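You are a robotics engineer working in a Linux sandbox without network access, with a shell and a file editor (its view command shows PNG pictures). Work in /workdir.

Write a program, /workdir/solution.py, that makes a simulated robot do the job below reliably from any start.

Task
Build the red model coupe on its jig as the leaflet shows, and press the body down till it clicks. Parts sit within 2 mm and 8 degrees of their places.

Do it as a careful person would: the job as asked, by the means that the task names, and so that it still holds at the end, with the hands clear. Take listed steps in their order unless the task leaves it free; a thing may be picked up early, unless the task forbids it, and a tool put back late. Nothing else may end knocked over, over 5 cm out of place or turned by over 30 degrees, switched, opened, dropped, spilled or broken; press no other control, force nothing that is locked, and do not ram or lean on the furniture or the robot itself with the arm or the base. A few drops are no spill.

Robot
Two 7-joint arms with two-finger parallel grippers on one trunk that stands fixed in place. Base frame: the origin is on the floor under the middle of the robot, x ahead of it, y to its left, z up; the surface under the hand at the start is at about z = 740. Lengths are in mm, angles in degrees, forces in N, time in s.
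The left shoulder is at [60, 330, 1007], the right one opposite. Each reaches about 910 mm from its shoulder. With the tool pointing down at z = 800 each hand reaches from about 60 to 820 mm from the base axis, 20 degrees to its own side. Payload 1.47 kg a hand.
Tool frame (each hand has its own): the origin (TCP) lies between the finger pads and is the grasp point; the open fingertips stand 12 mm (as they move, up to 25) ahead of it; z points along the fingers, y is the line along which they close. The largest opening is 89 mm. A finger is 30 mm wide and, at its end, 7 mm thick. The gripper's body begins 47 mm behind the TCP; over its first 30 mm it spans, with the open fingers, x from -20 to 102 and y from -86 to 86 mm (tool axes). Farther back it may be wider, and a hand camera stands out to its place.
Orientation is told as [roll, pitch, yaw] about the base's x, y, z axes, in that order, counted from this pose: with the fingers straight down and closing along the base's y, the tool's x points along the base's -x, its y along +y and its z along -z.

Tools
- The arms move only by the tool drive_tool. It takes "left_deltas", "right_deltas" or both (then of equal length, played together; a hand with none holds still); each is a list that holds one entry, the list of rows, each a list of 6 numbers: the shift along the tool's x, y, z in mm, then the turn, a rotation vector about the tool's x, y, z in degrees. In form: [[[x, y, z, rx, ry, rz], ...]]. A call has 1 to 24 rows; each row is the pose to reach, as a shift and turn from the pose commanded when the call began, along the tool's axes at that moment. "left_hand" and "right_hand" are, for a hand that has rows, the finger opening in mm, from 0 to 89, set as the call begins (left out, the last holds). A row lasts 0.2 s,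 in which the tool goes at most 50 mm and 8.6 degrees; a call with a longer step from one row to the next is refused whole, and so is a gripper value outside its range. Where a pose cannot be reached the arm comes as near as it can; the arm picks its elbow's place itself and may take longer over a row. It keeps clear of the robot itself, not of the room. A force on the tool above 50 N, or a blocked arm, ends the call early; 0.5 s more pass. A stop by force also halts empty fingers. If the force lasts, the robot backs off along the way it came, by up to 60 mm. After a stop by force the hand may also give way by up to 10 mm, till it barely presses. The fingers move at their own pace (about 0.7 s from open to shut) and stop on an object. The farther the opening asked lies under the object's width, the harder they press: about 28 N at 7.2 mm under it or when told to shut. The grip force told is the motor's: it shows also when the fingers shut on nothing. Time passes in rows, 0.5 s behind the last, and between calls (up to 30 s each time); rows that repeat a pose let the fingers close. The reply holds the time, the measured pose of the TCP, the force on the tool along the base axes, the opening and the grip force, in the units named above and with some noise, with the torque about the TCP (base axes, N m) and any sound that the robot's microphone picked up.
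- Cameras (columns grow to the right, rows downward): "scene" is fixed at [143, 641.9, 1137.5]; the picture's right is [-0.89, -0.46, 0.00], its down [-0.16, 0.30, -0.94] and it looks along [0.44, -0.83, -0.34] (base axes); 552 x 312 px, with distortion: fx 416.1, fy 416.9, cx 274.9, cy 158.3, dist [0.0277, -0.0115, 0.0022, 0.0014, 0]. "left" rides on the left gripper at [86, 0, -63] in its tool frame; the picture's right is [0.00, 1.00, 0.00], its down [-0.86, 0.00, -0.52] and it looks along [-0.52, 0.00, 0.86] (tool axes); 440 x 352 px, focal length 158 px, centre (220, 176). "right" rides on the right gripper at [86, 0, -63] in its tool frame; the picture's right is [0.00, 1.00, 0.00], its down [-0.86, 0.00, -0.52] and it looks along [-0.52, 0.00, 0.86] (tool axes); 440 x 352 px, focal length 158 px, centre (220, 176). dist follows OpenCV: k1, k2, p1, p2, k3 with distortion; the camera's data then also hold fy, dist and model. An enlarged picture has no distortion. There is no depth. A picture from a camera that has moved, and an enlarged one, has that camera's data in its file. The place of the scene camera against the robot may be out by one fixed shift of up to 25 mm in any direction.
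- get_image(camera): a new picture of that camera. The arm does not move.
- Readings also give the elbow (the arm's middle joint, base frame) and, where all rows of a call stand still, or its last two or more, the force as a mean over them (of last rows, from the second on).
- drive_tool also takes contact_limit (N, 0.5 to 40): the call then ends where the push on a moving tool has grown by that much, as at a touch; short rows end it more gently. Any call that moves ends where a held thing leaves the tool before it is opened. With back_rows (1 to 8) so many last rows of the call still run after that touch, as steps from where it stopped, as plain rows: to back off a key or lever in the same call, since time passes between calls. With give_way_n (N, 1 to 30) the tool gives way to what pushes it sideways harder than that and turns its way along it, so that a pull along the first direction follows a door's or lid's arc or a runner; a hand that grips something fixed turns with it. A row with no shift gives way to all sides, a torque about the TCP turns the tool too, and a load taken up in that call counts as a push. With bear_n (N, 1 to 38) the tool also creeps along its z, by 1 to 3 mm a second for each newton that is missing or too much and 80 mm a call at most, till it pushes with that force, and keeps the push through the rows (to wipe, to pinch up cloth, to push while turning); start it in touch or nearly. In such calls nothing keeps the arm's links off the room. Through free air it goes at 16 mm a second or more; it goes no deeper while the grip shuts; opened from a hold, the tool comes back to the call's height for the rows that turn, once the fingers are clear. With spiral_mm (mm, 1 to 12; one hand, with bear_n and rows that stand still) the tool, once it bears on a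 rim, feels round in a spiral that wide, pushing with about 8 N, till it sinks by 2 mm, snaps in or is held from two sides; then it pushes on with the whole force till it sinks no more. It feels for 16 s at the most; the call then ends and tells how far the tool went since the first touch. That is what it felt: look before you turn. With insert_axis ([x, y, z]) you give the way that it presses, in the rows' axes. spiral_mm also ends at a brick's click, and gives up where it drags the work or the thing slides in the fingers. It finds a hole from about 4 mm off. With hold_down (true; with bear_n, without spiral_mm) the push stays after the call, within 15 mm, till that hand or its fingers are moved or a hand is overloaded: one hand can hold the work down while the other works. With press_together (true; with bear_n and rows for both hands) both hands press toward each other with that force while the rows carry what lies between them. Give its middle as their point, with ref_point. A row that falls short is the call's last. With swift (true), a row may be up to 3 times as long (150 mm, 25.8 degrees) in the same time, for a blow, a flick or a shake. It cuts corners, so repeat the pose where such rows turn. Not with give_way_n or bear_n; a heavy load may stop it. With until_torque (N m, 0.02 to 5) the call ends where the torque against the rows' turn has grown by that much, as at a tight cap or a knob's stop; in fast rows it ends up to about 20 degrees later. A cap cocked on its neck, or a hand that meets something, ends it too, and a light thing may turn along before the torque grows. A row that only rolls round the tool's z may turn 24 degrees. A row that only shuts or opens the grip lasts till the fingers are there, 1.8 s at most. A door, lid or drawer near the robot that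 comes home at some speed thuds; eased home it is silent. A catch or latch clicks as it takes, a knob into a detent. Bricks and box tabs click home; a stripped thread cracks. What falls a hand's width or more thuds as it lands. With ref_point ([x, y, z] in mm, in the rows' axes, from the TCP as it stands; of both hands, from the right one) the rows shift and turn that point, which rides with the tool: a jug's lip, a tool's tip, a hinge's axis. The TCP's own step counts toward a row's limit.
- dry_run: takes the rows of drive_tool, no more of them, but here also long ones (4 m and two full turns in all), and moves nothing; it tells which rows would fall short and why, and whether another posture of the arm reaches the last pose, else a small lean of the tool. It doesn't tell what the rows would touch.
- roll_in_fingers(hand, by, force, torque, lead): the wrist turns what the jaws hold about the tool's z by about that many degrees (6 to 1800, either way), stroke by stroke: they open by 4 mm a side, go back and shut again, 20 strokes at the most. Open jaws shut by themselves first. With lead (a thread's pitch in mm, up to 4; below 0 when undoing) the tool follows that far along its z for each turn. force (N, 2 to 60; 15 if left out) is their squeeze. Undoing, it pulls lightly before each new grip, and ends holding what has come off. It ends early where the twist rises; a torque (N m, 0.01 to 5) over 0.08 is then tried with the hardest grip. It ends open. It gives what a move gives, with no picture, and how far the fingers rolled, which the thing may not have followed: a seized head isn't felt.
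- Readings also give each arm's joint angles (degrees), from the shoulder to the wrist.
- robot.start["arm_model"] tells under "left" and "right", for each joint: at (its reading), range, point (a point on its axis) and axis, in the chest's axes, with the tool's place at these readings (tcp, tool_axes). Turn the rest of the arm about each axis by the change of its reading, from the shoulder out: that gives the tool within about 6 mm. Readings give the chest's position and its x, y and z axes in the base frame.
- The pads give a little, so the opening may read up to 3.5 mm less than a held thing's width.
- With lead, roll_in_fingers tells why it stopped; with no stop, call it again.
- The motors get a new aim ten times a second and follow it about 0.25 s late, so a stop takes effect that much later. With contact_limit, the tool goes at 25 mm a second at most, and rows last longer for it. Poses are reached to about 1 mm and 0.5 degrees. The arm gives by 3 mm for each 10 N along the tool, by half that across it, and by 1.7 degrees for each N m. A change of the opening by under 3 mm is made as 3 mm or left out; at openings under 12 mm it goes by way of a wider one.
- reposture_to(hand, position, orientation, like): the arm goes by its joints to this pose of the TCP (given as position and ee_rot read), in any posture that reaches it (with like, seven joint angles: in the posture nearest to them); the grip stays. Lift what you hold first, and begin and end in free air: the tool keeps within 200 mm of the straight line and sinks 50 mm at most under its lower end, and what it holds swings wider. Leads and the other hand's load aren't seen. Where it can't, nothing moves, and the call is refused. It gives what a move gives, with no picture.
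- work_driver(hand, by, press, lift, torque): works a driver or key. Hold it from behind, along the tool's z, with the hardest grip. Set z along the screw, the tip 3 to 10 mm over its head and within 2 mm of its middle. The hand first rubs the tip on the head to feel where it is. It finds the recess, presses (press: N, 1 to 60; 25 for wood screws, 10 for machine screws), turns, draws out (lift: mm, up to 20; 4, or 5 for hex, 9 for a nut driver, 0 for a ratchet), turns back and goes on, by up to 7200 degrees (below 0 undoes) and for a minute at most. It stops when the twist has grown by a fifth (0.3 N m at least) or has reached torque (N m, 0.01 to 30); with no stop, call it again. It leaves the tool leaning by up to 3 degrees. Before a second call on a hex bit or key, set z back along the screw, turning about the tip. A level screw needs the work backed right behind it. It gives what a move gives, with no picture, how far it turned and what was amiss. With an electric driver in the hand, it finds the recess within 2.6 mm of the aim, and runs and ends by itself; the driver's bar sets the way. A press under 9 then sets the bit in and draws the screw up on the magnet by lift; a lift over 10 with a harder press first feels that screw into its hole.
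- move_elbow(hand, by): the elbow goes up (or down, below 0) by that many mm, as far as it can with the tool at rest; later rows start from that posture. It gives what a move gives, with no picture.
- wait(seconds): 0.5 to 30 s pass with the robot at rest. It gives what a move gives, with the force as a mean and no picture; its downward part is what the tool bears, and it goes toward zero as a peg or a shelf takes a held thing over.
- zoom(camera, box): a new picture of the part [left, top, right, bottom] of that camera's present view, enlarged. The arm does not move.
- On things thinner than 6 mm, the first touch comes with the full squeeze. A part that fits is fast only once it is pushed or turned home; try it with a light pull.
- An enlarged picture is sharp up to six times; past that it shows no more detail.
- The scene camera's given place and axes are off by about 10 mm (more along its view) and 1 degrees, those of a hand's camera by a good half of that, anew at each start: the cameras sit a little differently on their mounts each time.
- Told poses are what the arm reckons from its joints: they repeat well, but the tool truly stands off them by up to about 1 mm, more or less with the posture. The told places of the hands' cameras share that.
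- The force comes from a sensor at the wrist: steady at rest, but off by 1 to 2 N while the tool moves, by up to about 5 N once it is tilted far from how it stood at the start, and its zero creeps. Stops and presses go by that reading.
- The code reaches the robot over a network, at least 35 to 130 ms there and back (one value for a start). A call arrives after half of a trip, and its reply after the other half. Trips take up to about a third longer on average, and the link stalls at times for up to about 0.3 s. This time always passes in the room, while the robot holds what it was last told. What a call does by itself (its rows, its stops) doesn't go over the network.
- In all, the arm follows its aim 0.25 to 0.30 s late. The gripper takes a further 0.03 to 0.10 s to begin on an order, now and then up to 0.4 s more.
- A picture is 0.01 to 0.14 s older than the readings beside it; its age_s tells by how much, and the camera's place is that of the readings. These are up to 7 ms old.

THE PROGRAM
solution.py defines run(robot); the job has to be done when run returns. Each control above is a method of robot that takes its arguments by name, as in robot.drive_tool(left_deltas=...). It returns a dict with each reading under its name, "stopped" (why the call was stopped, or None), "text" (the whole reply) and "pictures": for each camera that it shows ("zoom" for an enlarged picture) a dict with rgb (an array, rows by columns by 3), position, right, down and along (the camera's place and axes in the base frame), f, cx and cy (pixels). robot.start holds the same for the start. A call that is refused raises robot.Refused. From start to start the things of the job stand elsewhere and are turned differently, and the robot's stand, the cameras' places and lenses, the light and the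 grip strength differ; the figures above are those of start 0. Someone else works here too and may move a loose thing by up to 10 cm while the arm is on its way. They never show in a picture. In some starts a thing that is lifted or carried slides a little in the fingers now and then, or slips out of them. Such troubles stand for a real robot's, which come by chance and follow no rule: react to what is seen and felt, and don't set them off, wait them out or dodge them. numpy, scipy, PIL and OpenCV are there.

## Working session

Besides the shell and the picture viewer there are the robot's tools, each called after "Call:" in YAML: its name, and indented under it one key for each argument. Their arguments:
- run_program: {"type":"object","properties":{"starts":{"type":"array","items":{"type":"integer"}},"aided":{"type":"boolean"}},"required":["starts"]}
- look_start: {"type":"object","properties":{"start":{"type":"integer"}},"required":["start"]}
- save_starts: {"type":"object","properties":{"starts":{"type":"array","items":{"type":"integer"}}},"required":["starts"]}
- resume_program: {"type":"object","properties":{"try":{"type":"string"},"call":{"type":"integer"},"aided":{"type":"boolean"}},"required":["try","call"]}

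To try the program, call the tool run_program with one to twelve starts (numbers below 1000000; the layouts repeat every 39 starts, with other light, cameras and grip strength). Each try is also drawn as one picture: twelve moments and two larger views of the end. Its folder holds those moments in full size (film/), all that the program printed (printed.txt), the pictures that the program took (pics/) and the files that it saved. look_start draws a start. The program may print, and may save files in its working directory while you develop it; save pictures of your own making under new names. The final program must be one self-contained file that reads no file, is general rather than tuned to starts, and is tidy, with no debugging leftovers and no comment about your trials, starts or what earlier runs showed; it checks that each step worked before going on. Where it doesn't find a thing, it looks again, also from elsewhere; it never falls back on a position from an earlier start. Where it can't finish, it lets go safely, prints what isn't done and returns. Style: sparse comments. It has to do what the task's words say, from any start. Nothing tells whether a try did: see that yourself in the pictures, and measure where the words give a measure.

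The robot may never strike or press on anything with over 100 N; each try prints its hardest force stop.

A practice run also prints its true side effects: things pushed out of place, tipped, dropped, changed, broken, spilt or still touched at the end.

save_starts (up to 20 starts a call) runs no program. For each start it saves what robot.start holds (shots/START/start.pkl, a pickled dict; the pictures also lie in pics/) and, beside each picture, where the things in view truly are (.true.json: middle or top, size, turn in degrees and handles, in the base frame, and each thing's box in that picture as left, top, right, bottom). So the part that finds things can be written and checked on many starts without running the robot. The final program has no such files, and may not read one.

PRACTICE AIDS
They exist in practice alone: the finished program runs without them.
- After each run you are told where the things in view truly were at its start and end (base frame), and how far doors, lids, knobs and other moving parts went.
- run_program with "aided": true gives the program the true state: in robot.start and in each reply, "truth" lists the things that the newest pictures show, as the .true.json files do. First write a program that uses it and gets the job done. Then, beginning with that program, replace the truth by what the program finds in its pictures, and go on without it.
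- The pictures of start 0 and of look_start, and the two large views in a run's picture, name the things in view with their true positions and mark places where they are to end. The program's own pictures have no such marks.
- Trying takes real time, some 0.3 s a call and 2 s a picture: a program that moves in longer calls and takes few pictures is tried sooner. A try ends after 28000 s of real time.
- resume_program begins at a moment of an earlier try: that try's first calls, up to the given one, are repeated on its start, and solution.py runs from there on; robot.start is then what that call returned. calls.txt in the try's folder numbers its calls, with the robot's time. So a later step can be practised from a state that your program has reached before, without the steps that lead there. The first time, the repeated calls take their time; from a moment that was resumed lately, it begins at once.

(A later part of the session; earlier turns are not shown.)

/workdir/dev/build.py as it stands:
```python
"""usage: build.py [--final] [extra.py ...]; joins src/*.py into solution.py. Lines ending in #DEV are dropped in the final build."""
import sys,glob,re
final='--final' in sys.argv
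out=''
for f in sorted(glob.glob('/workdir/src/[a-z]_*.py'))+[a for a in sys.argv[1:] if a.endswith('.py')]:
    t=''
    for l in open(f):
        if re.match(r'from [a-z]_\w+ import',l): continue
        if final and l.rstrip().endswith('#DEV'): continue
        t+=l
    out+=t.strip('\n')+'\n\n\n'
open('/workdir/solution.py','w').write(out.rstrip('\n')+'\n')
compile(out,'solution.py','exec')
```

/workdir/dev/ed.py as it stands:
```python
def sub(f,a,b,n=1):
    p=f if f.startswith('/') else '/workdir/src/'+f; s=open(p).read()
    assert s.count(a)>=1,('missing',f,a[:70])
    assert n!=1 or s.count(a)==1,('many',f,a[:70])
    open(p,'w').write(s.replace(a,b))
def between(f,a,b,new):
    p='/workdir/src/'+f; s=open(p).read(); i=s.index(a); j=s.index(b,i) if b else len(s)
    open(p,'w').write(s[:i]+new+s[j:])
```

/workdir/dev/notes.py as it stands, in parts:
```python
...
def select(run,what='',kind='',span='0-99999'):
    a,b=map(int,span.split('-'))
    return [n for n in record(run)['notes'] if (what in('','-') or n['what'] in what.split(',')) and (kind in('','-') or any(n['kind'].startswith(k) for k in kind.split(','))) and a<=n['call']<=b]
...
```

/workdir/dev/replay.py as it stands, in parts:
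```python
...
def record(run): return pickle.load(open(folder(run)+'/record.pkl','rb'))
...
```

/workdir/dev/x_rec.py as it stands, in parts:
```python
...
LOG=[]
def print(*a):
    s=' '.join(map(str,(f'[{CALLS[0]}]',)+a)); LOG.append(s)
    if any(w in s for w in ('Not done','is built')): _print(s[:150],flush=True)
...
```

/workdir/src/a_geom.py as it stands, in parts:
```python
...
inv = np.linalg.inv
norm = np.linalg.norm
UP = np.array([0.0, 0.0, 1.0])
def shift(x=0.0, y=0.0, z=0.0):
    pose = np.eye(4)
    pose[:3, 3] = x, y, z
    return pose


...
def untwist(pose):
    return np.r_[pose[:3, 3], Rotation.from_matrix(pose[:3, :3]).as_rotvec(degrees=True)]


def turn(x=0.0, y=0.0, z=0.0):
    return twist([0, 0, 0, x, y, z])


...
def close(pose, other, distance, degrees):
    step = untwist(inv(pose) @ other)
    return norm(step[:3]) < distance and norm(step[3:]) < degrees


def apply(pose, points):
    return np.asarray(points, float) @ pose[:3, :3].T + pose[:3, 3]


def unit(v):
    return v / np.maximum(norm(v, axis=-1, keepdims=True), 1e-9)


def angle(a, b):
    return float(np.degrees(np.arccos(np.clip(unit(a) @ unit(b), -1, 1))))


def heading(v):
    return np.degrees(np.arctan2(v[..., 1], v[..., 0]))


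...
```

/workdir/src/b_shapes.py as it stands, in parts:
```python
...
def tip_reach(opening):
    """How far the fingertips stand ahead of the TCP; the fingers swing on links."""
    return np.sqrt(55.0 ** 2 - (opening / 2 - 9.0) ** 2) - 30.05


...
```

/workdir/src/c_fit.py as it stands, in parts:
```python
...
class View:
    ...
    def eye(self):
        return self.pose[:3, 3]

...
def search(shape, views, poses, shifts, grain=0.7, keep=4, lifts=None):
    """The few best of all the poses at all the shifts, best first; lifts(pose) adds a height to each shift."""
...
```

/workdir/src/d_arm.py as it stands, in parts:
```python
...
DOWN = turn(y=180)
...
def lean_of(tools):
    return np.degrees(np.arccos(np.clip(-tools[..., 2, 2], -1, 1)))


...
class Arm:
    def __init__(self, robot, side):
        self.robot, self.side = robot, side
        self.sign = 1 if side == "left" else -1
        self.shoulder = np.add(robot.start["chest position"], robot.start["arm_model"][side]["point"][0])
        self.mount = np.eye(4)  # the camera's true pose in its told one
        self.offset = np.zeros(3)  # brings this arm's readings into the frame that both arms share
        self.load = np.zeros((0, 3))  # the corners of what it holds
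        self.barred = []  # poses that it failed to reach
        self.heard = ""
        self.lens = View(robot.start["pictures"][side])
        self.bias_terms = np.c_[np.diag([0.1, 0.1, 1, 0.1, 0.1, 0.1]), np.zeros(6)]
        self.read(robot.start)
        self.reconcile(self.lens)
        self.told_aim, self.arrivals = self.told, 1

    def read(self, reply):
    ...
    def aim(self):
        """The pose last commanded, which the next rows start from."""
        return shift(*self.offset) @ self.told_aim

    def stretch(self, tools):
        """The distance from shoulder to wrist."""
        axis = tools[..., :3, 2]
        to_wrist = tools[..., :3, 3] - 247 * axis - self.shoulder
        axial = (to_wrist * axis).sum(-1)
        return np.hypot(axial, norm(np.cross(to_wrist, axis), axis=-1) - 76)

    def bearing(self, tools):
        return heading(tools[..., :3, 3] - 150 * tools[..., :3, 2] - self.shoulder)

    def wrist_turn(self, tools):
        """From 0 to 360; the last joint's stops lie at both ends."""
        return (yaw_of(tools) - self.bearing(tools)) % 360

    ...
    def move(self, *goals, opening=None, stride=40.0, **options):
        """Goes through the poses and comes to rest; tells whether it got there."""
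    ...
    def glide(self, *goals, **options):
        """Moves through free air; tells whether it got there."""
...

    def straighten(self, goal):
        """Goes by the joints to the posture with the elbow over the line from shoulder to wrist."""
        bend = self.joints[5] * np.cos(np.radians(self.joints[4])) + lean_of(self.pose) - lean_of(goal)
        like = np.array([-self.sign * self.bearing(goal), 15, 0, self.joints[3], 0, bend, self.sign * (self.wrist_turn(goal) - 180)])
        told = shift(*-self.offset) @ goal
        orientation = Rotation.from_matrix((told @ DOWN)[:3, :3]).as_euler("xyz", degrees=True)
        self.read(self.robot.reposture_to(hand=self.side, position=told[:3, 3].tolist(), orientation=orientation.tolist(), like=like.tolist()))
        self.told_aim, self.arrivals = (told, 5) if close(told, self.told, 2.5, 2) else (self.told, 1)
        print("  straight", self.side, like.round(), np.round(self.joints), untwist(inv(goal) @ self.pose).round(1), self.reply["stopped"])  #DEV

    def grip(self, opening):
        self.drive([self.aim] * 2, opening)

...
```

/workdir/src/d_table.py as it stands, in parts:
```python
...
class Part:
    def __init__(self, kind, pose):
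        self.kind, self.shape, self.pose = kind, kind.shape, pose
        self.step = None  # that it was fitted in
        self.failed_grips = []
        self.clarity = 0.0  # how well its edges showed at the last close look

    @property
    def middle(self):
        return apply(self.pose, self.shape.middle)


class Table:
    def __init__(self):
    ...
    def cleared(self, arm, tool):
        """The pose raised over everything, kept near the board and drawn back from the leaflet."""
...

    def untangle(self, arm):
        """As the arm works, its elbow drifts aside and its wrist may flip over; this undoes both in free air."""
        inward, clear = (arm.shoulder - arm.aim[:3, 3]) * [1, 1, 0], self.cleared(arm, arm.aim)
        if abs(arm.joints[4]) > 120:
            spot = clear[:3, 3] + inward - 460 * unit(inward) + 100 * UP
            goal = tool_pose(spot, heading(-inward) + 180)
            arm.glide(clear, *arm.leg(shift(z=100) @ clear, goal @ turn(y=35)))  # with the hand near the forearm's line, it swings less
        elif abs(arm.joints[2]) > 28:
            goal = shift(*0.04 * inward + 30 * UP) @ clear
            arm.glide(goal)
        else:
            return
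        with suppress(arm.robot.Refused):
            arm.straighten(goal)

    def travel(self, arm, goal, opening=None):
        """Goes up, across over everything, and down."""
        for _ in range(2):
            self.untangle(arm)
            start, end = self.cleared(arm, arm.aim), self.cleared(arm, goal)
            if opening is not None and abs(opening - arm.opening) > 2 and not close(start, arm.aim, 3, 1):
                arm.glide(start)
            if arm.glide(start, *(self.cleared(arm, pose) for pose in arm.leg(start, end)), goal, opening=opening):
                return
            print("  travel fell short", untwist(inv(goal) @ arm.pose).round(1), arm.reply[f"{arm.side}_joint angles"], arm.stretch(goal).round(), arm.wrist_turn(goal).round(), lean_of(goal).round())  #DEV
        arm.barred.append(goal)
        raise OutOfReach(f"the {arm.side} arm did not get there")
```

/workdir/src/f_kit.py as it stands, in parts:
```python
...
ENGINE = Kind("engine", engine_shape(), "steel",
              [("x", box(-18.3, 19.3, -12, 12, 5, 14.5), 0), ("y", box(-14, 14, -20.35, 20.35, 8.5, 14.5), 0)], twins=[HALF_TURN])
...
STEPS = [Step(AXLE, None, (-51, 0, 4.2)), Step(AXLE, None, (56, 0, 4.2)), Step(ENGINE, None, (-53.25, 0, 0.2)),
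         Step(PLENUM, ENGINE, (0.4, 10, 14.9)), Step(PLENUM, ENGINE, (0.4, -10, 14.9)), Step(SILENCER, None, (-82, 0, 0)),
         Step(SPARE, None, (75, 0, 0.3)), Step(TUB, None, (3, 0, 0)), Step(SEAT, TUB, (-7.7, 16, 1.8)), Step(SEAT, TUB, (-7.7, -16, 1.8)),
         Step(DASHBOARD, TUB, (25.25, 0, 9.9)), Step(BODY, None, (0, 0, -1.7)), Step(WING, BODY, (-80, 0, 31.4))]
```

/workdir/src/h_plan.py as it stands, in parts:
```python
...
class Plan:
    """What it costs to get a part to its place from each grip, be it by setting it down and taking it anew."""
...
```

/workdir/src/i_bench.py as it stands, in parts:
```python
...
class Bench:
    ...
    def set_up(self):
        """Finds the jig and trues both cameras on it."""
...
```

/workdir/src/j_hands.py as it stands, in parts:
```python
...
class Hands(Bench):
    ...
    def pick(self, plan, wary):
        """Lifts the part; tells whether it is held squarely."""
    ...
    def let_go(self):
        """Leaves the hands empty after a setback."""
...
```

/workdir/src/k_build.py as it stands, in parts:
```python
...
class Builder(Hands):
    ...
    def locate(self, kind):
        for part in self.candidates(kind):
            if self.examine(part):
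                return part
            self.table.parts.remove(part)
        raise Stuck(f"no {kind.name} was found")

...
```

```bash
cd /workdir/dev && cat > kin.py <<'E'
from replay import *
from d_arm import *
def fk(m,q):
    T=np.eye(4)
    for p,a,at,x in zip(m['point'],m['axis'],m['at'],q):
        T=T@shift(*p)@turn(*np.multiply(a,x-at))@shift(*np.negative(p))
    P=np.eye(4); P[:3,3]=m['tcp']; P[:3,:3]=np.array(m['tool_axes']).T
    return shift(z=1007)@T@P
def ik(m,goal,q):
    q=np.array(q,float)
    for _ in range(30):
        T=fk(m,q); e=untwist(inv(T)@goal)*[1,1,1,5,5,5]
        J=np.array([untwist(inv(T)@fk(m,q+d*.1))*[1,1,1,5,5,5]*10 for d in np.eye(7)]).T
        q+=J.T@np.linalg.solve(J@J.T+1*np.eye(6),e)*.7
    return q
def told(rep,s):
    r,p,y=rep[s+'_ee_rot']; return shift(*rep[s+'_position'])@turn(z=y)@turn(y=p)@turn(x=r)@DOWN
E
cat > t52.py <<'E'
from kin import *
import glob,os
np.set_printoptions(suppress=True,linewidth=200,legacy='1.25')
rows=[]
for d in sorted(glob.glob('/workdir/runs/03[0-9]_*/record.pkl')):
    run=d.split('/')[3]; C=record(run)['calls']; last=C[0][2]
    for i,(name,kw,rep) in enumerate(C):
        if name=='reposture_to':
            s=kw['hand']; m=C[0][2]['arm_model'][s]; q0=np.array(last[s+'_joint angles'])
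            r,p,y=kw['orientation']; goal=shift(*kw['position'])@turn(z=y)@turn(y=p)@turn(x=r)@DOWN
            ref='refused' in rep
            q1=ik(m,goal,kw['like']) if ref else np.array(rep[s+'_joint angles'])
            P=np.array([fk(m,q0+(q1-q0)*t) for t in np.linspace(0,1,11)])
            dev=norm(P[:,:3,3]-P[0,:3,3],axis=1).max(); sink=min(P[0,2,3],P[-1,2,3])-P[:,2,3].min(); tilt=max(angle(x[2,:3],P[0][2,:3]) for x in P)
            rows.append((ref,last[s+'_grip_force']>5 ,round(dev),round(sink),round(tilt),run,i,q0.round(),q1.round(),np.round(untwist(inv(P[0])@told(last,s)),1)))
        if 'left_position' in rep: last=rep
print(len(rows),sum(r[0] for r in rows))
for r in [r for r in rows if r[0]]: print(*r[:9])
print()
for load in (0,1):
  for k in (2,3,4):
    for r in sorted([r for r in rows if not r[0] and r[1]==load],key=lambda r:-r[k])[:3]: print(*r[:9])
print(np.abs([r[-1] for r in rows]).max(0))
E
time python3 t52.py
```

```text
753 25
True True 86 58 12 032_start29 520 [ 124.   17. -101.  132.  142.  -10. -113.] [-41. -21.  52. 157. -20. -11.  40.]
True True 184 0 19 033_start38 596 [-66. -46.  95. 116.  50.  70. 108.] [ 42.  10.   0. 120.   0.  51. 142.]
True True 344 0 31 033_start38 608 [-113.  -50.  110.   90.   51.   74.   79.] [ 18.  27.   0.  94.   2.  58. 107.]
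True True 82 43 10 033_start68 419 [ 127.   13. -104.  131.  145.  -12. -119.] [-35. -19.  45. 156. -21.  -9.  39.]
True True 256 0 57 033_start68 422 [ -6.  25.  31.  85. 163. -65. -93.] [ 15.  -5.  -0. 124.  -3.  51.  76.]
True True 300 0 70 033_start68 425 [ -8.  33.  38.  72. 158. -79. -81.] [ 14.  -2.  -0. 114.  -1.  64.  84.]
True True 325 0 77 033_start68 428 [ -6.  36.  40.  63. 157. -86. -71.] [ 14.  -1.  -0. 108.  -0.  71.  94.]
True True 342 0 82 033_start68 431 [ -7.  40.  48.  56. 151. -93. -64.] [ 14.  -1.  -0. 104.  -0.  76.  99.]
True True 357 0 86 033_start68 434 [  2.  38.  30.  50. 162. -95. -62.] [ 14.  -1.  -0. 101.  -0.  78. 108.]
True True 128 0 14 036_start77 467 [-70. -28. 105. 120.  34.  57. 118.] [ 42.   9.   0. 121.   1.  50. 142.]
True True 168 148 21 036_start79 395 [ 19.  37.  51. 111. -94.  66. 122.] [110.  40. -57. 116. -35.  21.  98.]
True True 176 0 35 037_start107 441 [  64.   -1.  -50.  124.  176.  -22. -176.] [ 12.  -0.  -0. 123.   0.  57.  -0.]
True True 742 0 111 037_start107 444 [167. -74. -93.  60. 100. -89. -79.] [ 14.  19.  -0. 109.  -0.  44.  68.]
True True 723 0 112 037_start107 447 [167. -72. -94.  59. 104. -91. -75.] [ 14.  17.  -0. 108.  -0.  48.  73.]
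True True 725 0 116 037_start107 450 [168. -73. -90.  58. 102. -95. -68.] [ 14.  15.  -0. 108.  -0.  52.  80.]
True True 707 0 115 037_start107 453 [168. -70. -92.  57. 106. -95. -64.] [ 14.  14.  -0. 107.   0.  54.  85.]
True True 693 0 116 037_start107 456 [168. -68. -96.  56. 110. -95. -58.] [ 14.  13.  -0. 106.  -0.  57.  92.]
True True 681 0 115 037_start107 459 [168. -66. -97.  56. 112. -95. -52.] [ 14.  12.  -0. 107.  -0.  58.  97.]
True True 669 0 114 037_start107 462 [168. -65. -99.  56. 115. -94. -58.] [ 14.  12.  -0. 106.   0.  60.  93.]
True True 658 0 114 037_start107 465 [ 168.  -63. -101.   56.  117.  -94.  -62.] [ 14.  11.  -0. 106.   0.  61.  89.]
True True 595 0 104 037_start107 468 [172. -72. -88.  86. 107. -93. -37.] [ 32.   8.  -0. 121.  -0.  51.  96.]
True True 568 0 102 037_start107 471 [172. -71. -87.  90. 108. -93. -35.] [ 35.   5.  -0. 123.  -0.  51.  97.]
True True 551 0 100 037_start107 474 [172. -71. -86.  92. 109. -92. -41.] [ 36.   3.   0. 125.   0.  52.  90.]
True True 511 0 95 037_start107 477 [172. -62. -93.  92. 117. -86. -48.] [ 37.   2.   0. 125.   0.  52.  86.]
True True 513 0 97 037_start107 480 [172. -64. -90.  92. 116. -88. -54.] [ 37.   1.   0. 125.   0.  54.  78.]

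False False 731 0 106 031_start26 169 [-111.  -72.   97.   55. -104.  -84.  119.] [ 40.  20.   5. 107.  -3.  41. -28.]
False False 517 0 91 037_start107 489 [172. -68. -94.  99. 111. -83. -58.] [ 39.   6.  -2. 130.   0.  44.  71.]
False False 354 0 32 033_start38 622 [-113.  -51.  112.   92.   53.   72.   76.] [ 18.  28.   0.  95.   4.  55. 104.]
False False 110 97 17 033_start75 467 [-59.  23.  93. 150.  -4.  11. -46.] [ 84.  -3. -44. 146.  55.  21. -90.]
False False 92 82 13 030_start25 223 [ -55.   31.   88.  146.   51.    7. -105.] [  21.    3.    7.  141.   85.   34. -125.]
False False 78 64 10 032_start29 533 [ 59.  59. -70.  84.  54.  76.  61.] [15. 34. -1. 88. -1. 58. 90.]
False False 731 0 106 031_start26 169 [-111.  -72.   97.   55. -104.  -84.  119.] [ 40.  20.   5. 107.  -3.  41. -28.]
False False 517 0 91 037_start107 489 [172. -68. -94.  99. 111. -83. -58.] [ 39.   6.  -2. 130.   0.  44.  71.]
False False 351 0 87 033_start65 176 [ -65.   -8.   37.  102. -175.  -84.  118.] [-20. -36.  -1. 127.  -1.  89. -55.]
False True 41 35 5 036_start90 218 [ -39.   63.   59.   70.  -14.   68. -116.] [ -12.   48.    9.   68.   32.   72. -138.]
False True 36 31 4 037_start81 319 [ 37.  48. -53.  84.  41.  67. 114.] [  3.  35.  -4.  87.   4.  57. 134.]
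False True 33 29 4 033_start65 714 [ 30.  44. -51.  84.  35.  69.  83.] [ -5.  33.  -1.  86.   0.  62. 103.]
False True 41 35 5 036_start90 218 [ -39.   63.   59.   70.  -14.   68. -116.] [ -12.   48.    9.   68.   32.   72. -138.]
False True 36 31 4 037_start81 319 [ 37.  48. -53.  84.  41.  67. 114.] [  3.  35.  -4.  87.   4.  57. 134.]
False True 33 29 4 033_start65 714 [ 30.  44. -51.  84.  35.  69.  83.] [ -5.  33.  -1.  86.   0.  62. 103.]
False True 41 35 5 036_start90 218 [ -39.   63.   59.   70.  -14.   68. -116.] [ -12.   48.    9.   68.   32.   72. -138.]
False True 33 29 4 033_start65 714 [ 30.  44. -51.  84.  35.  69.  83.] [ -5.  33.  -1.  86.   0.  62. 103.]
False True 32 29 4 036_start104 564 [ 30.  44. -51.  85.  35.  68.  83.] [ -5.  32.  -1.  86.   0.  61. 102.]
[1.4 1.2 1.  0.1 0.1 0.2]
real	0m5.777s
user	0m5.232s
sys	0m0.301s
```

```bash
cd /workdir/dev && cat > e.py <<'E'
from ed import *
sub('d_arm.py','''        self.shoulder = np.add(robot.start["chest position"], robot.start["arm_model"][side]["point"][0])
''','''        self.model = robot.start["arm_model"][side]
        self.shoulder = np.add(robot.start["chest position"], self.model["point"][0])
''')
sub('d_arm.py','''    def stretch(self, tools):''','''    def tool_at(self, joints):
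        """The tool's pose at these joint angles."""
        def in_chest(readings):
            pose = np.vstack([np.transpose([*self.model["tool_axes"], self.model["tcp"]]), [0, 0, 0, 1]])
            for point, axis, change in zip(self.model["point"][::-1], self.model["axis"][::-1], np.subtract(readings, self.model["at"])[::-1]):
                pose = shift(*point) @ turn(*change * np.array(axis)) @ inv(shift(*point)) @ pose
            return pose
        return self.pose @ inv(in_chest(self.joints)) @ in_chest(joints)

    def stretch(self, tools):''')
between('d_arm.py','    def straighten(self, goal):','    def grip(self','''    def reposture(self, goal, like):
        """Goes by the joints to the posture nearest to the given one; tells whether the robot found a way."""
        told = shift(*-self.offset) @ goal
        orientation = Rotation.from_matrix((told @ DOWN)[:3, :3]).as_euler("xyz", degrees=True)
        try:
            self.read(self.robot.reposture_to(hand=self.side, position=told[:3, 3].tolist(), orientation=orientation.tolist(), like=like.tolist()))
        except self.robot.Refused:
            print("  posture refused", self.side, like.round(), np.round(self.joints))  #DEV
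            return False
        self.told_aim, self.arrivals = (told, 5) if close(told, self.told, 2.5, 2) else (self.told, 1)
        print("  straight", self.side, like.round(), np.round(self.joints), self.pose[:3, 3].round(), lean_of(self.pose).round(), self.reply["stopped"])  #DEV
        return True

''')
between('d_table.py','    def untangle(self, arm):','    def travel(','''    def untangle(self, arm):
        """As the arm works, its elbow drifts aside and its wrist may flip over; this undoes both in free air."""
        _, _, drift, elbow, flip, bend, _ = arm.joints
        flipped = abs(flip) > 120 or bend < 8
        if not flipped and abs(drift) < 28:
            return
        goal = shift(*0.04 * (arm.shoulder - arm.aim[:3, 3])[:2], 30) @ self.cleared(arm, arm.aim)
        arm.glide(goal)
        swing = -arm.sign * arm.bearing(goal)
        like = np.array([swing, 15, 0, elbow, 0, bend * np.cos(np.radians(flip)), arm.sign * (arm.wrist_turn(goal) - 180)])
        if flipped or not arm.reposture(goal, like):
            easy = np.array([swing, 5, 0, 118, 0, 57, 0])
            for like in np.linspace(arm.joints, easy, int(abs(easy - arm.joints).max() / 22) + 2)[1:]:  # a load allows only short steps
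                arm.reposture(shift(z=20) @ self.cleared(arm, shift(z=-20) @ arm.tool_at(like)), like)

''')
E
python3 e.py; cat > x_flip.py <<'E'
def run(robot):
    np.set_printoptions(suppress=True,linewidth=200,legacy='1.25')
    global print
    P=print; LOG=[]; print=lambda *a: LOG.append(' '.join(map(str,a)))
    try: go(robot)
    finally: open('log.txt','w').write('\n'.join(LOG))
def go(robot):
    b=Builder(robot); t=b.table; b.set_up()
    part=b.locate(ENGINE); b.pick(Plan(t,b.arms,part,b.goal(STEPS[2])),False); arm=b.hold.arm
    for k,(x,y) in enumerate([(530,220),(450,30),(420,350),(620,100),(560,250)]):
          y*=arm.sign
          for mode in (0,1,2):
            p=np.array([x,y,860.]); out=unit((p-arm.shoulder)*[1,1,0]); side=np.cross(UP,out); yaw=heading(out)+180+(0,70,-70,120,-120)[k]
            pose=lambda o,s: shift(*p)@turn(*(-o*side+s*out))@turn(z=yaw)@DOWN
            t.travel(arm,pose(0,0))
            sg=1 if k%2 else -1
            path=[pose(25,30*sg),pose(55,20*sg),pose(60,0)]+[pose(0,0)]*mode if mode<2 else [pose(60,0),pose(55,20*sg),pose(25,30*sg),pose(0,0)]
            arm.move(*[shift(z=30)@q for q in path])
            print('CASE',arm.side,x,y,mode,'before',np.round(arm.joints),arm.pose[:3,3].round(),arm.opening)
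            t.untangle(arm); print('    after',np.round(arm.joints))
    b.let_go()
E
cd ..; python3 dev/build.py dev/x_flip.py
```

```text
(no output)
```

Call:
run_program:
  starts: [83]

```text
start 83: the program ran to its end; ended at 576 s after 340 calls; force stops 0; side effects: none; picture: runs/038_start83/film.png
truly, at the start (base frame, mm): wheel set middle [437.0, 143.0, 753.0], turned 166.0 degrees; wheel set middle [688.0, 17.0, 763.0], turned 122.0 degrees; engine block middle [690.0, 115.0, 760.0], turned 14.0 degrees; intake plenum middle [756.0, 112.0, 754.0], turned -166.0 degrees; intake plenum middle [782.0, 29.0, 754.0], turned 73.0 degrees; rear silencer middle [512.0, -107.0, 751.0], turned 110.0 degrees; spare wheel middle [590.0, -218.0, 754.0], turned -96.0 degrees; cockpit tub middle [701.0, -369.0, 760.0], turned -144.0 degrees; tan bucket seat middle [663.0, -475.0, 756.0], turned 3.0 degrees; tan bucket seat middle [560.0, -171.0, 766.0], turned 170.0 degrees; cockpit dashboard middle [597.0, -410.0, 757.0], turned 144.0 degrees; rear wing middle [506.0, -261.0, 749.0], turned -114.0 degrees; coupe body middle [742.0, -145.0, 770.0], turned -90.0 degrees; black floor pan middle [630.0, -145.0, 769.0], turned -90.0 degrees; coupe project board middle [670.0, -145.0, 753.0], turned -90.0 degrees
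truly, at the end (base frame, mm): wheel set middle [437.0, 143.0, 753.0], turned 166.0 degrees; wheel set middle [688.0, 17.0, 763.0], turned 122.0 degrees; engine block middle [681.0, 92.0, 760.0], turned 15.0 degrees; intake plenum middle [756.0, 112.0, 754.0], turned -166.0 degrees; intake plenum middle [782.0, 29.0, 754.0], turned 73.0 degrees; rear silencer middle [512.0, -107.0, 751.0], turned 110.0 degrees; spare wheel middle [590.0, -218.0, 754.0], turned -96.0 degrees; cockpit tub middle [701.0, -369.0, 760.0], turned -144.0 degrees; tan bucket seat middle [663.0, -475.0, 756.0], turned 3.0 degrees; tan bucket seat middle [560.0, -171.0, 766.0], turned 170.0 degrees; cockpit dashboard middle [597.0, -410.0, 757.0], turned 144.0 degrees; rear wing middle [506.0, -261.0, 749.0], turned -114.0 degrees; coupe body middle [742.0, -145.0, 770.0], turned -90.0 degrees; folded blue t-shirt middle [604.0, 552.0, 771.0], turned -89.0 degrees; folded blue t-shirt middle [613.0, 557.0, 750.0], turned -91.0 degrees; black floor pan middle [630.0, -145.0, 769.0], turned -90.0 degrees
```

```bash
cd /workdir && tr -s ' ' < runs/038_start83/log.txt | grep -n "" | sed -n '/grip /,$p' | cut -c1-150 | head -24;  grep -c refused runs/038_start83/log.txt; grep "CASE\|after" runs/038_start83/log.txt | tr -s ' '
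```

```text
32:grip 37.1 37.6 [ 0.2 0.1 -0.1] [-0.1 0.4 0.4]
33:CASE left 530 220 0 before [-41. 25. 60. 160. 16. -57. -26.] [530. 220. 890.] 37.1
34: straight left [-42. 8. 58. 156. 8. -28. -10.] [-40. 8. 56. 156. 6. -28. -9.] [540. 206. 886.] 47.0 None
35: straight left [-28. 8. 43. 146. 6. -7. -7.] [-27. 8. 44. 146. 14. -7. -14.] [555. 194. 869.] 35.0 None
36: straight left [-14. 7. 29. 137. 4. 14. -5.] [-16. 7. 30. 137. 3. 14. -4.] [559. 195. 869.] 23.0 None
37: straight left [ -1. 6. 14. 127. 2. 36. -2.] [ -2. 6. 16. 128. 2. 36. -2.] [550. 205. 888.] 11.0 None
38: straight left [ 13. 5. 0. 118. 0. 57. 0.] [ 12. 5. 1. 118. -0. 57. 0.] [531. 220. 927.] 0.0 None
39: after [ 12. 5. 1. 118. -0. 57. 0.]
40:CASE left 530 220 1 before [-95. -31. 100. 119. 36. 60. -26.] [530. 220. 890.] 37.1
41: straight left [ 13. 15. 0. 119. 0. 48. 0.] [ 9. 2. 4. 123. -0. 55. 0.] [511. 225. 920.] 0.0 None
42: after [ 9. 2. 4. 123. -0. 55. 0.]
43:CASE left 530 220 2 before [ 35. 41. -38. 80. -155. -68. 162.] [530. 220. 890.] 37.1
44: straight left [ 38. 33. -40. 89. -134. -54. 139.] [ 38. 33. -41. 89. -133. -54. 138.] [576. 148. 922.] 24.0 None
45: straight left [ 34. 29. -34. 93. -115. -38. 119.] [ 35. 29. -35. 93. -114. -38. 119.] [646. 105. 963.] 44.0 None
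46: straight left [ 31. 25. -28. 97. -96. -22. 99.] [ 30. 25. -28. 97. -96. -22. 100.] [ 707. 110. 1014.] 57.0 None
47: straight left [ 27. 21. -23. 101. -76. -6. 80.] [ 28. 21. -23. 101. -76. -6. 79.] [ 743. 155. 1043.] 60.0 None
48: straight left [ 24. 17. -17. 105. -57. 9. 60.] [ 23. 17. -16. 105. -57. 10. 59.] [ 742. 210. 1038.] 54.0 None
49: straight left [ 20. 13. -11. 110. -38. 25. 40.] [ 18. 13. -10. 110. -39. 25. 40.] [ 702. 251. 1003.] 41.0 None
50: straight left [ 17. 9. -6. 114. -19. 41. 20.] [ 15. 9. -4. 114. -19. 42. 20.] [628. 255. 958.] 22.0 None
51: straight left [ 13. 5. 0. 118. 0. 57. 0.] [ 13. 5. 0. 118. -0. 57. -0.] [530. 220. 926.] 0.0 None
52: after [ 13. 5. 0. 118. -0. 57. -0.]
53:CASE left 450 30 0 before [ 90. 24. -57. 158. -15. -55. 95.] [450. 30. 890.] 36.8
54: straight left [ 90. 9. -56. 154. -8. -27. 67.] [ 86. 8. -52. 154. -7. -27. 65.] [466. 34. 886.] 47.0 None
55: straight left [ 77. 8. -42. 145. -6. -6. 50.] [ 75. 8. -42. 145. -16. -6. 58.] [482. 29. 869.] 35.0 None
4
CASE left 530 220 0 before [-41. 25. 60. 160. 16. -57. -26.] [530. 220. 890.] 37.1
 after [ 12. 5. 1. 118. -0. 57. 0.]
CASE left 530 220 1 before [-95. -31. 100. 119. 36. 60. -26.] [530. 220. 890.] 37.1
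 after [ 9. 2. 4. 123. -0. 55. 0.]
CASE left 530 220 2 before [ 35. 41. -38. 80. -155. -68. 162.] [530. 220. 890.] 37.1
 after [ 13. 5. 0. 118. -0. 57. -0.]
CASE left 450 30 0 before [ 90. 24. -57. 158. -15. -55. 95.] [450. 30. 890.] 36.8
 after [ 37. 5. 1. 118. 0. 57. 0.]
CASE left 450 30 1 before [ 152. -26. -108. 118. -29. 57. 91.] [450. 30. 890.] 36.8
 after [ 37. 5. 1. 118. -0. 57. 0.]
CASE left 450 30 2 before [ 21. 41. 30. 76. 159. -68. -95.] [450. 30. 891.] 36.8
 after [ 36. 5. 2. 118. -0. 57. 0.]
CASE left 420 350 0 before [ 42. -80. -92. 177. -148. 44. 2.] [420. 350. 890.] 36.8
 after [ 5. 5. -8. 118. 1. 57. -1.]
CASE left 420 350 1 before [ 80. -64. -71. 141. -59. 81. -24.] [420. 350. 890.] 36.8
 after [ -3. -21. -0. 146. -0. 55. -70.]
CASE left 420 350 2 before [ 168. -11. -174. 117. -176. -50. 104.] [419. 350. 890.] 36.8
 after [ 175. -2. -176. 117. -48. 33. 31.]
CASE left 620 100 0 before [ 68. 41. -58. 134. -26. -48. 167.] [620. 100. 890.] 36.8
 after [ 32. 5. -10. 118. 1. 57. -1.]
CASE left 620 100 1 before [ -4. 34. 35. 88. -21. 64. 133.] [620. 100. 890.] 29.1
 after [ 23. 23. -0. 94. 0. 62. 120.]
CASE left 620 100 2 before [ 63. 44. -58. 87. 39. 70. 98.] [620. 100. 890.] 29.1
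 after [ 23. 24. -0. 93. 0. 63. 120.]
CASE left 560 250 0 before [ -52. 38. 71. 154. 25. -58. -164.] [560. 250. 890.] 29.1
 after [ 8. 5. 2. 118. -0. 57. -0.]
CASE left 560 250 1 before [ -10. 12. 20. 116. -6. 53. -116.] [560. 250. 890.] 29.1
 after [ -10. 12. 20. 116. -6. 53. -116.]
CASE left 560 250 2 before [ 33. 49. -47. 72. -145. -73. 37.] [560. 250. 890.] 29.1
 after [ 12. 5. -3. 118. 0. 57. -0.]
```

```bash
cd /workdir && tr -s ' ' < runs/038_start83/log.txt | sed -n '/CASE left 420 350 0/,/CASE left 620 100 2/p' | sed 's/straight left//; s/ None//' | cut -c1-170
```

```text
CASE left 420 350 0 before [ 42. -80. -92. 177. -148. 44. 2.] [420. 350. 890.] 36.8
  [ 28. -69. -70. 172. -116. 43. -3.] [ 33. -66. -60. 175. -112. 47. 8.] [402. 410. 909.] 49.0
  [ 23. -57. -59. 163. -97. 45. -3.] [ 39. -57. -38. 169. -82. 62. 18.] [388. 404. 931.] 43.0
  [ 18. -44. -47. 154. -77. 48. -2.] [ 36. -46. -25. 159. -62. 67. 20.] [389. 400. 970.] 39.0
  [ 12. -32. -35. 145. -58. 50. -2.] [ 21. -33. -12. 148. -45. 64. 17.] [411. 398. 996.] 34.0
  [ 7. -20. -23. 136. -39. 52. -1.] [ 13. -22. -9. 137. -34. 62. 14.] [452. 396. 997.] 27.0
  [ 2. -7. -12. 127. -19. 55. -1.] [ 6. -8. -6. 127. -19. 58. 8.] [500. 385. 969.] 16.0
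  [ -3. 5. 0. 118. 0. 57. 0.] [ 5. 5. -8. 118. 1. 57. -1.] [542. 358. 926.] 0.0
 after [ 5. 5. -8. 118. 1. 57. -1.]
CASE left 420 350 1 before [ 80. -64. -71. 141. -59. 81. -24.] [420. 350. 890.] 36.8
  [ -3. 15. 0. 141. 0. 41. -70.] [ -3. -21. -0. 146. -0. 55. -70.] [405. 349. 920.] 0.0
 after [ -3. -21. -0. 146. -0. 55. -70.]
 said ['left hand out of reach, approached as far as the arm can: row 22 (row 22: joint 3, 5 at its end (1 is at the shoulder); short by 1'] [-0.3 0.2 0.5]
 said ['left hand out of reach, approached as far as the arm can: row 1 (row 1: joint 3, 5 at its end (1 is at the shoulder); short by 1.0'] [-0.1 0.3 0.6]
CASE left 420 350 2 before [ 168. -11. -174. 117. -176. -50. 104.] [419. 350. 890.] 36.8
  [ 145. -4. -151. 118. -153. -40. 91.] [ 140. -4. -146. 118. -154. -40. 91.] [488. 278. 947.] 28.0
  [ 124. -3. -130. 118. -131. -26. 78.] [ 133. -2. -140. 118. -130. -27. 76.] [ 573. 254. 1004.] 47.0
  [ 102. -2. -108. 118. -110. -12. 65.] [ 110. -1. -116. 117. -112. -13. 68.] [ 639. 273. 1063.] 58.0
  [ 81. -0. -87. 118. -88. 1. 52.] [ 108. 0. -115. 118. -87. 1. 51.] [ 676. 325. 1094.] 62.0
  [ 59. 1. -65. 118. -66. 15. 39.] [ 171. -0. -177. 118. -68. 16. 40.] [ 679. 384. 1085.] 57.0
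  [ 38. 2. -43. 118. -44. 29. 26.] [ 175. -2. -176. 117. -48. 33. 31.] [ 651. 395. 1038.] 43.0
 posture refused left [ 16. 4. -22. 118. -22. 43. 13.] [ 175. -2. -176. 117. -48. 33. 31.]
 posture refused left [ -5. 5. 0. 118. 0. 57. 0.] [ 175. -2. -176. 117. -48. 33. 31.]
 after [ 175. -2. -176. 117. -48. 33. 31.]
 posture refused left [ -0. 15. 0. 117. 0. 22. -2.] [ 174. 4. -175. 120. -44. 36. 27.]
  [ 152. 5. -153. 119. -38. 39. 23.] [ 144. 5. -144. 120. -37. 38. 23.] [ 619. 391. 1057.] 40.0
  [ 131. 5. -131. 119. -33. 41. 20.] [ 144. 4. -143. 119. -34. 42. 21.] [ 610. 389. 1040.] 36.0
  [ 109. 5. -109. 119. -27. 44. 17.] [ 103. 7. -104. 119. -24. 43. 15.] [ 600. 385. 1017.] 32.0
  [ 87. 5. -87. 119. -22. 46. 13.] [ 88. 3. -88. 119. -24. 47. 15.] [589. 379. 993.] 26.0
  [ 65. 5. -65. 119. -16. 49. 10.] [ 61. 4. -61. 119. -17. 49. 11.] [578. 372. 968.] 20.0
  [ 44. 5. -44. 118. -11. 52. 7.] [ 42. 5. -42. 118. -11. 52. 7.] [567. 361. 948.] 14.0
  [ 22. 5. -22. 118. -5. 54. 3.] [ 20. 5. -20. 118. -6. 54. 3.] [554. 347. 932.] 7.0
  [ -0. 5. 0. 118. 0. 57. 0.] [ 0. 5. -1. 118. 0. 57. -1.] [543. 331. 926.] 0.0
CASE left 620 100 0 before [ 68. 41. -58. 134. -26. -48. 167.] [620. 100. 890.] 36.8
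  [ 64. 26. -50. 138. -21. -31. 137.] [ 61. 24. -46. 138. -18. -31. 132.] [614. 126. 897.] 53.0
  [ 58. 23. -43. 135. -18. -18. 117.] [ 61. 24. -47. 134. -25. -19. 124.] [619. 140. 880.] 46.0
  [ 52. 20. -36. 132. -15. -6. 98.] [ 53. 19. -36. 132. -12. -5. 95.] [617. 150. 873.] 38.0
  [ 46. 17. -28. 129. -12. 7. 78.] [ 47. 17. -29. 130. -12. 6. 78.] [609. 157. 866.] 31.0
  [ 40. 14. -21. 126. -9. 19. 59.] [ 39. 14. -20. 126. -10. 19. 59.] [593. 157. 871.] 23.0
  [ 34. 11. -14. 124. -6. 32. 39.] [ 35. 11. -15. 123. -6. 32. 39.] [570. 156. 882.] 15.0
  [ 28. 8. -7. 121. -3. 44. 20.] [ 33. 8. -12. 121. -2. 44. 19.] [542. 152. 901.] 8.0
  [ 22. 5. 0. 118. 0. 57. 0.] [ 32. 5. -10. 118. 1. 57. -1.] [507. 146. 926.] 0.0
 after [ 32. 5. -10. 118. 1. 57. -1.]
 said ['stopped in row 24 (left hand): the held thing left the tool; the commanded pose is now the measured one'] [-0.5 -0.2 1.1]
CASE left 620 100 1 before [ -4. 34. 35. 88. -21. 64. 133.] [620. 100. 890.] 29.1
  [ 22. 15. 0. 88. 0. 59. 120.] [ 23. 23. -0. 94. 0. 62. 120.] [598. 109. 920.] 0.0
 after [ 23. 23. -0. 94. 0. 62. 120.]
CASE left 620 100 2 before [ 63. 44. -58. 87. 39. 70. 98.] [620. 100. 890.] 29.1
```

```bash
cd /workdir/dev && cat > e.py <<'E'
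from ed import *
sub('d_arm.py','''    def tool_at(self, joints):''','''    @property
    def bend(self):
        """How far the hand hangs down from the forearm's line; near zero the wrist is about to flip, below it has."""
        return min(self.joints[5], self.joints[5] * np.cos(np.radians(self.joints[4])))

    def tool_at(self, joints):''')
between('d_table.py','    def untangle(self, arm):','    def travel(','''    def untangle(self, arm):
        """As the arm works, its elbow drifts aside and its wrist may flip over; this undoes both in free air."""
        if arm.bend > 12 and abs(arm.joints[2]) < 28:
            return
        goal = shift(*0.04 * (arm.shoulder - arm.aim[:3, 3])[:2], 30) @ self.cleared(arm, arm.aim)
        arm.glide(goal)
        swing, roll = -arm.sign * arm.bearing(goal), arm.sign * (arm.wrist_turn(goal) - 180)
        if arm.bend > 12 and arm.reposture(goal, np.array([swing, 15, 0, arm.joints[3], 0, arm.bend, roll])) and arm.bend > 12:
            return
        for _ in range(14):  # with a load, only short steps are granted
            way = np.array([swing, 10, 0, 110, 0, 60, 0]) - arm.joints
            like = arm.joints + way * 22 / max(abs(way).max(), 22)
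            goal = shift(z=20) @ self.cleared(arm, shift(z=-20) @ arm.tool_at(like))
            if not arm.reposture(goal, like) or arm.bend > 35 and abs(arm.joints[2]) < 25:
                return

''')
E
python3 e.py; ./lg 037_start82 489 620 150 | grep -v "straight\|pick"; S=400 C=4 N=8 python3 crop.py 037_start82 hand dash 500-575
```

```text
[489] check seat [-0.8 -0. 0.1 0.1 -0.1 0.5] 0.6 base [ 0.2 -0.5 0.1]
[489] ===== dashboard
[499] examine dashboard [128 128 127 -5 -30] 0.52 [ 532.9 -401.6 748. ] 0
[499] rivals [ -0. -11. -17. -36.]
[502] pre [ 0.2 -0.9 -0. ] 0.68
[505] grip 58.0 58.0 [-0. 0.1 0.4] [-0.3 0.2 -1.6]
[510] sight [ 0.4 -0.1 0.5] 345 0.71
[511] hand [-0. -0.1 -0. ] [0.3 0.6 0.4] 0.62
[514] said ['stopped in row 3 (right hand): touch'] [ 0.3 -0.2 0.5]
[516] hand [ 0. 0. -0.1] [ 0.4 -0.4 0.4] 0.67
[516] miss 0.6 [ 0.7 -0. 7.6 -0.7 -0.4 -0.6] [ 0.3 -0.2 0.5]
[518] sight [ 0.2 -0.1 0.2] 347 0.74
[519] hand [-0. -0. 0.1] [ 0.1 0.5 -0.1] 0.62
[523] said ['stopped in row 9 (right hand): touch'] [0.3 0.2 0.5]
[540] hand [-0. -0. -0.1] [-0.1 -0.6 -0.1] 0.66
[540] miss 0.7 [-0.5 -0.1 1.8 0.2 -0.8 -0.1] [-1.6 1.8 3.7]
[542] sight [ 0.5 -0.1 -0. ] 338 0.73
[543] hand [-0. -0. 0.1] [0.7 0.8 0.6] 0.62
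[546] said ['stopped in row 3 (right hand): touch'] [0.2 0.3 0.5]
[547] hand [ 0. 0.1 -0.1] [-0.2 -0.6 0. ] 0.64
[547] miss 0.7 [ 1.5 -0. 8.1 0.4 -0.5 -0.2] [0.2 0.3 0.5]
[549] sight [0. 0.1 0. ] 354 0.71
[550] hand [-0. -0.1 0.1] [ 0.2 0.2 -0. ] 0.63
[554] said ['stopped in row 8 (right hand): touch'] [0.2 0.8 0.8]
[571] hand [ 0. -0. -0.1] [-0.5 -0.2 -0.4] 0.68
[571] miss 0.8 [-0.1 -1.5 1.8 0.2 -0. 0.2] [-1.4 3.9 3.2]
[572] set down 5.8 [400. -4. 739.] 15.0
[577] hand [-1.9 0.2 1.8] [-0.3 -0. -0.5] 0.7
[581] ===== dashboard
[591] examine dashboard [140 98 98 -46 -58] 0.52 [391.1 -12.1 747.1] 0
[591] rivals [-17. -22. -39. -44.]
[595] pre [ 0.1 0.7 -0. ] 0.64
[598] grip 12.0 12.100000000000001 [-0.1 -0.4 -0.1] [-0.2 0.3 -0.9]
[601] sight [-0.1 0.3 -0.3] 323 0.69
[602] hand [0. 0.2 0.4] [-0.1 0.6 -0.6] 0.59
[606] said ['stopped in row 10 (right hand): touch'] [-0.5 0.2 -0.8]
[607] hand [-0. 0. -0.] [-0.3 -0.1 -0.1] 0.6
[607] miss 0.0 [-0. 0.1 0.5 0.1 -0.4 0.1] [-0.5 0.2 -0.8]
[616] check dashb [-0.4 0.2 0.2 0.1 -0.9 -0.3] 0.61 base [ 0.1 -0.2 0.1]
8
```

View /workdir/dev/v.png

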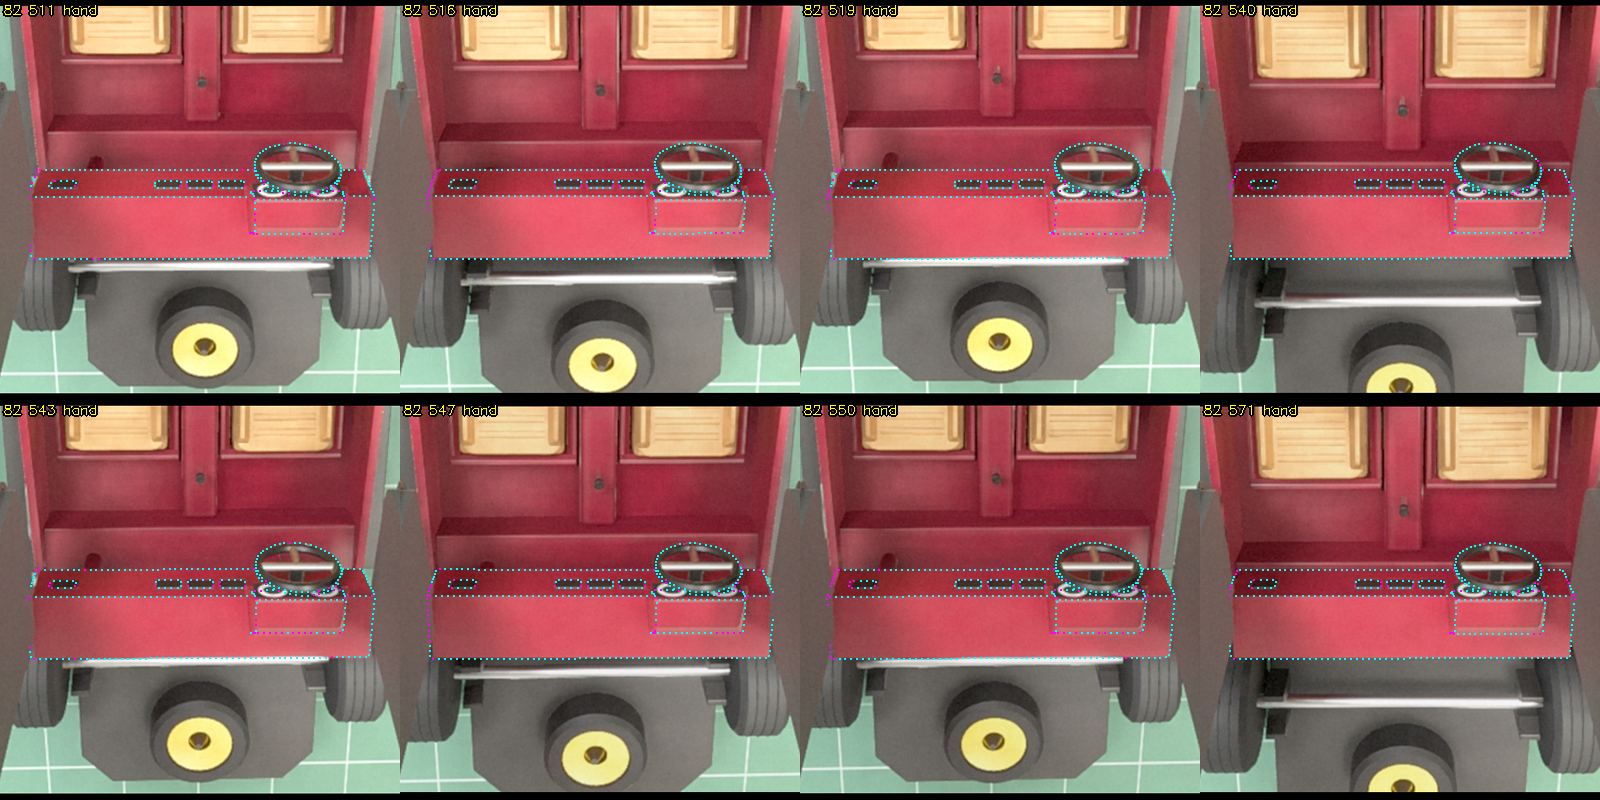

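```bash
cd /workdir/dev && sed -n '/^WIDEST\|^def tip_reach/,$p' ../src/b_shapes.py | head -60; cat > t53.py <<'E'
from notes import *
import glob,re
np.set_printoptions(suppress=True,linewidth=200,legacy='1.25')
for d in sorted(glob.glob('/workdir/runs/03[0-9]_*/record.pkl')):
    run=d.split('/')[3]; N=select(run,'hand','dash'); log=open(f'/workdir/runs/{run}/log.txt').read()
    for n in N:
        m=re.search(r'\[%d\] miss (.*)'%n['call'],log)
        if not m: continue
        v=n['views'][0]; g=inv(n['pose'])@v['tool']
        if v['opening']<50: continue
        print(run,n['call'],'tip',apply(g,[0,0,tip_reach(v['opening'])]).round(1),'axis',g[:3,2].round(2),g[0,0].round(),' '.join(m[1].split()))
E
python3 t53.py; python3 - <<'E'
import sys; sys.path.insert(0,'/workdir/dev')
from replay import *
C=record('037_start82')['calls']
for i in (512,513,514,515,523,524,546,554):
    r=C[i][2]; print(i,r['right_position'],r['right_contact_force'],r['right_ft_torque'],[l for l in r['text'].split('\n') if l.startswith('stopped')])
E
```

```text
WIDEST = 89.0


def plate(half, round_off, y0, y1, z0, z1):
    corner = [(half - round_off * (1 - np.cos(a)), z1 - round_off * (1 - np.sin(a))) for a in np.radians([0, 30, 60, 90])]
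    return across([(x * side, z) for x, z in corner + [(half, z0)] for side in SIDES], y0, y1)


FINGER = Shape([(plate(16.2, 3, 1.9, 6.8, -28, -0.3), "black"), (plate(14.9, 2.4, 0, 2, -28, -0.9), "black"),
                (plate(7.7, 5, 6.6, 14, -28, -7.4), "black"), (box(-16.3, 16.3, -0.05, 6.9, -39, -27), None),
                (box(-7.8, 7.8, 6, 14.1, -39, -27), None), (box(-16, 16, 3, 19, -60, -38), None),
                (box(-16, 16, -15, 50, -120, -58), None)], step=1.0)
PALM = np.array([(-21, 24, 0, 86, -95, -46), (-42, 42, 0, 55, -280, -80), (-62, -30, 0, 25, -135, -85),
                 (20, 90, 0, 8, -135, -75), (70, 112, 0, 17, -100, -50)], float)


def tip_reach(opening):
    """How far the fingertips stand ahead of the TCP; the fingers swing on links."""
    return np.sqrt(55.0 ** 2 - (opening / 2 - 9.0) ** 2) - 30.05


def finger_poses(tool, opening):
    return [tool @ turn(z=way) @ shift(0, opening / 2, tip_reach(opening)) for way in (0, 180)]


def hand_boxes(narrow, wide):
    """The room that the hand takes between two openings, as ranges of x, |y| and z; the fingers come first."""
    tip, inner, outer = max(tip_reach(narrow), tip_reach(wide)), narrow / 2, wide / 2
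    return np.vstack([[(-16.2, 16.2, inner, outer + 6.8, -50, tip - 2), (-14.3, 14.3, inner, outer + 6.8, -50, tip),
                       (-7.7, 7.7, inner, outer + 14, -50, tip - 7.4), (-16, 16, inner, outer + 28, -50, tip - 38)], PALM])


def hand_corners(narrow, wide):
    return both_sides(np.vstack([box(*ranges) for ranges in hand_boxes(narrow, wide)]))


def room_around(tools, boxes, cloud):
    """For each pose of the tool, the distance from the boxes to the nearest point of the cloud."""
    room = np.full(len(tools), 99.0)
    for first in range(0, len(tools) * (len(cloud) > 0), 32):
        some = tools[first:first + 32]
        x, y, z = (np.float32(some[:, :3, i] @ cloud.T - (some[:, :3, i] * some[:, :3, 3]).sum(1)[:, None]) for i in range(3))
        y = abs(y)
        for x0, x1, y0, y1, z0, z1 in boxes.tolist():
            squares = (x - x.clip(x0, x1)) ** 2 + (y - y.clip(y0, y1)) ** 2 + (z - z.clip(z0, z1)) ** 2
            room[first:first + 32] = np.minimum(room[first:first + 32], np.sqrt(squares.min(1)))
    return room
032_start29 676 tip [-0.2 -0.2  5.6] axis [-0.04 -0.01 -1.  ] -1.0 0.2 [ 0.5 0.2 0.3 0.3 -0.7 0.2] [0.6 0.5 1. ]
033_start68 614 tip [-0.7 -0.2  5.1] axis [-0.02 -0.   -1.  ] -1.0 0.6 [ 0.9 -0.3 -0.1 0. -0.2 -0.3] [ 1.2 -0.4 0.7]
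036_start90 562 tip [ 0.  -0.2  4.7] axis [-0.01 -0.01 -1.  ] -1.0 0.9 [-0.3 -0.1 0.8 0.2 -0.2 0.1] [0.5 0.3 1.7]
037_start107 663 tip [-0.4  0.1  6. ] axis [-0.02  0.01 -1.  ] -1.0 0.0 [ 0.5 -0.4 0.2 -0.4 -0.6 -0.3] [0.1 0.3 2.1]
037_start82 516 tip [-13.6  -0.1   8. ] axis [-0.25  0.01 -0.97] -1.0 0.6 [ 0.7 -0. 7.6 -0.7 -0.4 -0.6] [ 0.3 -0.2 0.5]
037_start82 540 tip [-13.6  -0.    8.1] axis [-0.26  0.01 -0.97] -1.0 0.7 [-0.5 -0.1 1.8 0.2 -0.8 -0.1] [-1.6 1.8 3.7]
037_start82 547 tip [-13.6  -0.2   8.1] axis [-0.25  0.02 -0.97] -1.0 0.7 [ 1.5 -0. 8.1 0.4 -0.5 -0.2] [0.2 0.3 0.5]
037_start82 571 tip [-13.6  -0.    8. ] axis [-0.25  0.01 -0.97] -1.0 0.8 [-0.1 -1.5 1.8 0.2 -0. 0.2] [-1.4 3.9 3.2]
512 [579.1, -114.2, 818.4] [0.3, -0.4, -0.4] [0.08, 0.04, 0.02] []
513 [579.3, -114.1, 815.1] [0.3, -0.3, -0.3] [0.07, 0.04, 0.02] []
514 [579.2, -114.0, 812.9] [0.3, -0.2, 0.5] [0.04, 0.01, 0.02] ["stopped in row 3 (right hand): the force on the tool changed by as much as was asked; the commanded pose now lies on the row's line, as far along as the tool got"]Traceback (most recent call last):
  File "<stdin>", line 5, in <module>
KeyError: 'right_position'
```

```bash
cd /workdir && python3 dev/build.py dev/x_rec.py
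```

```text
(no output)
```

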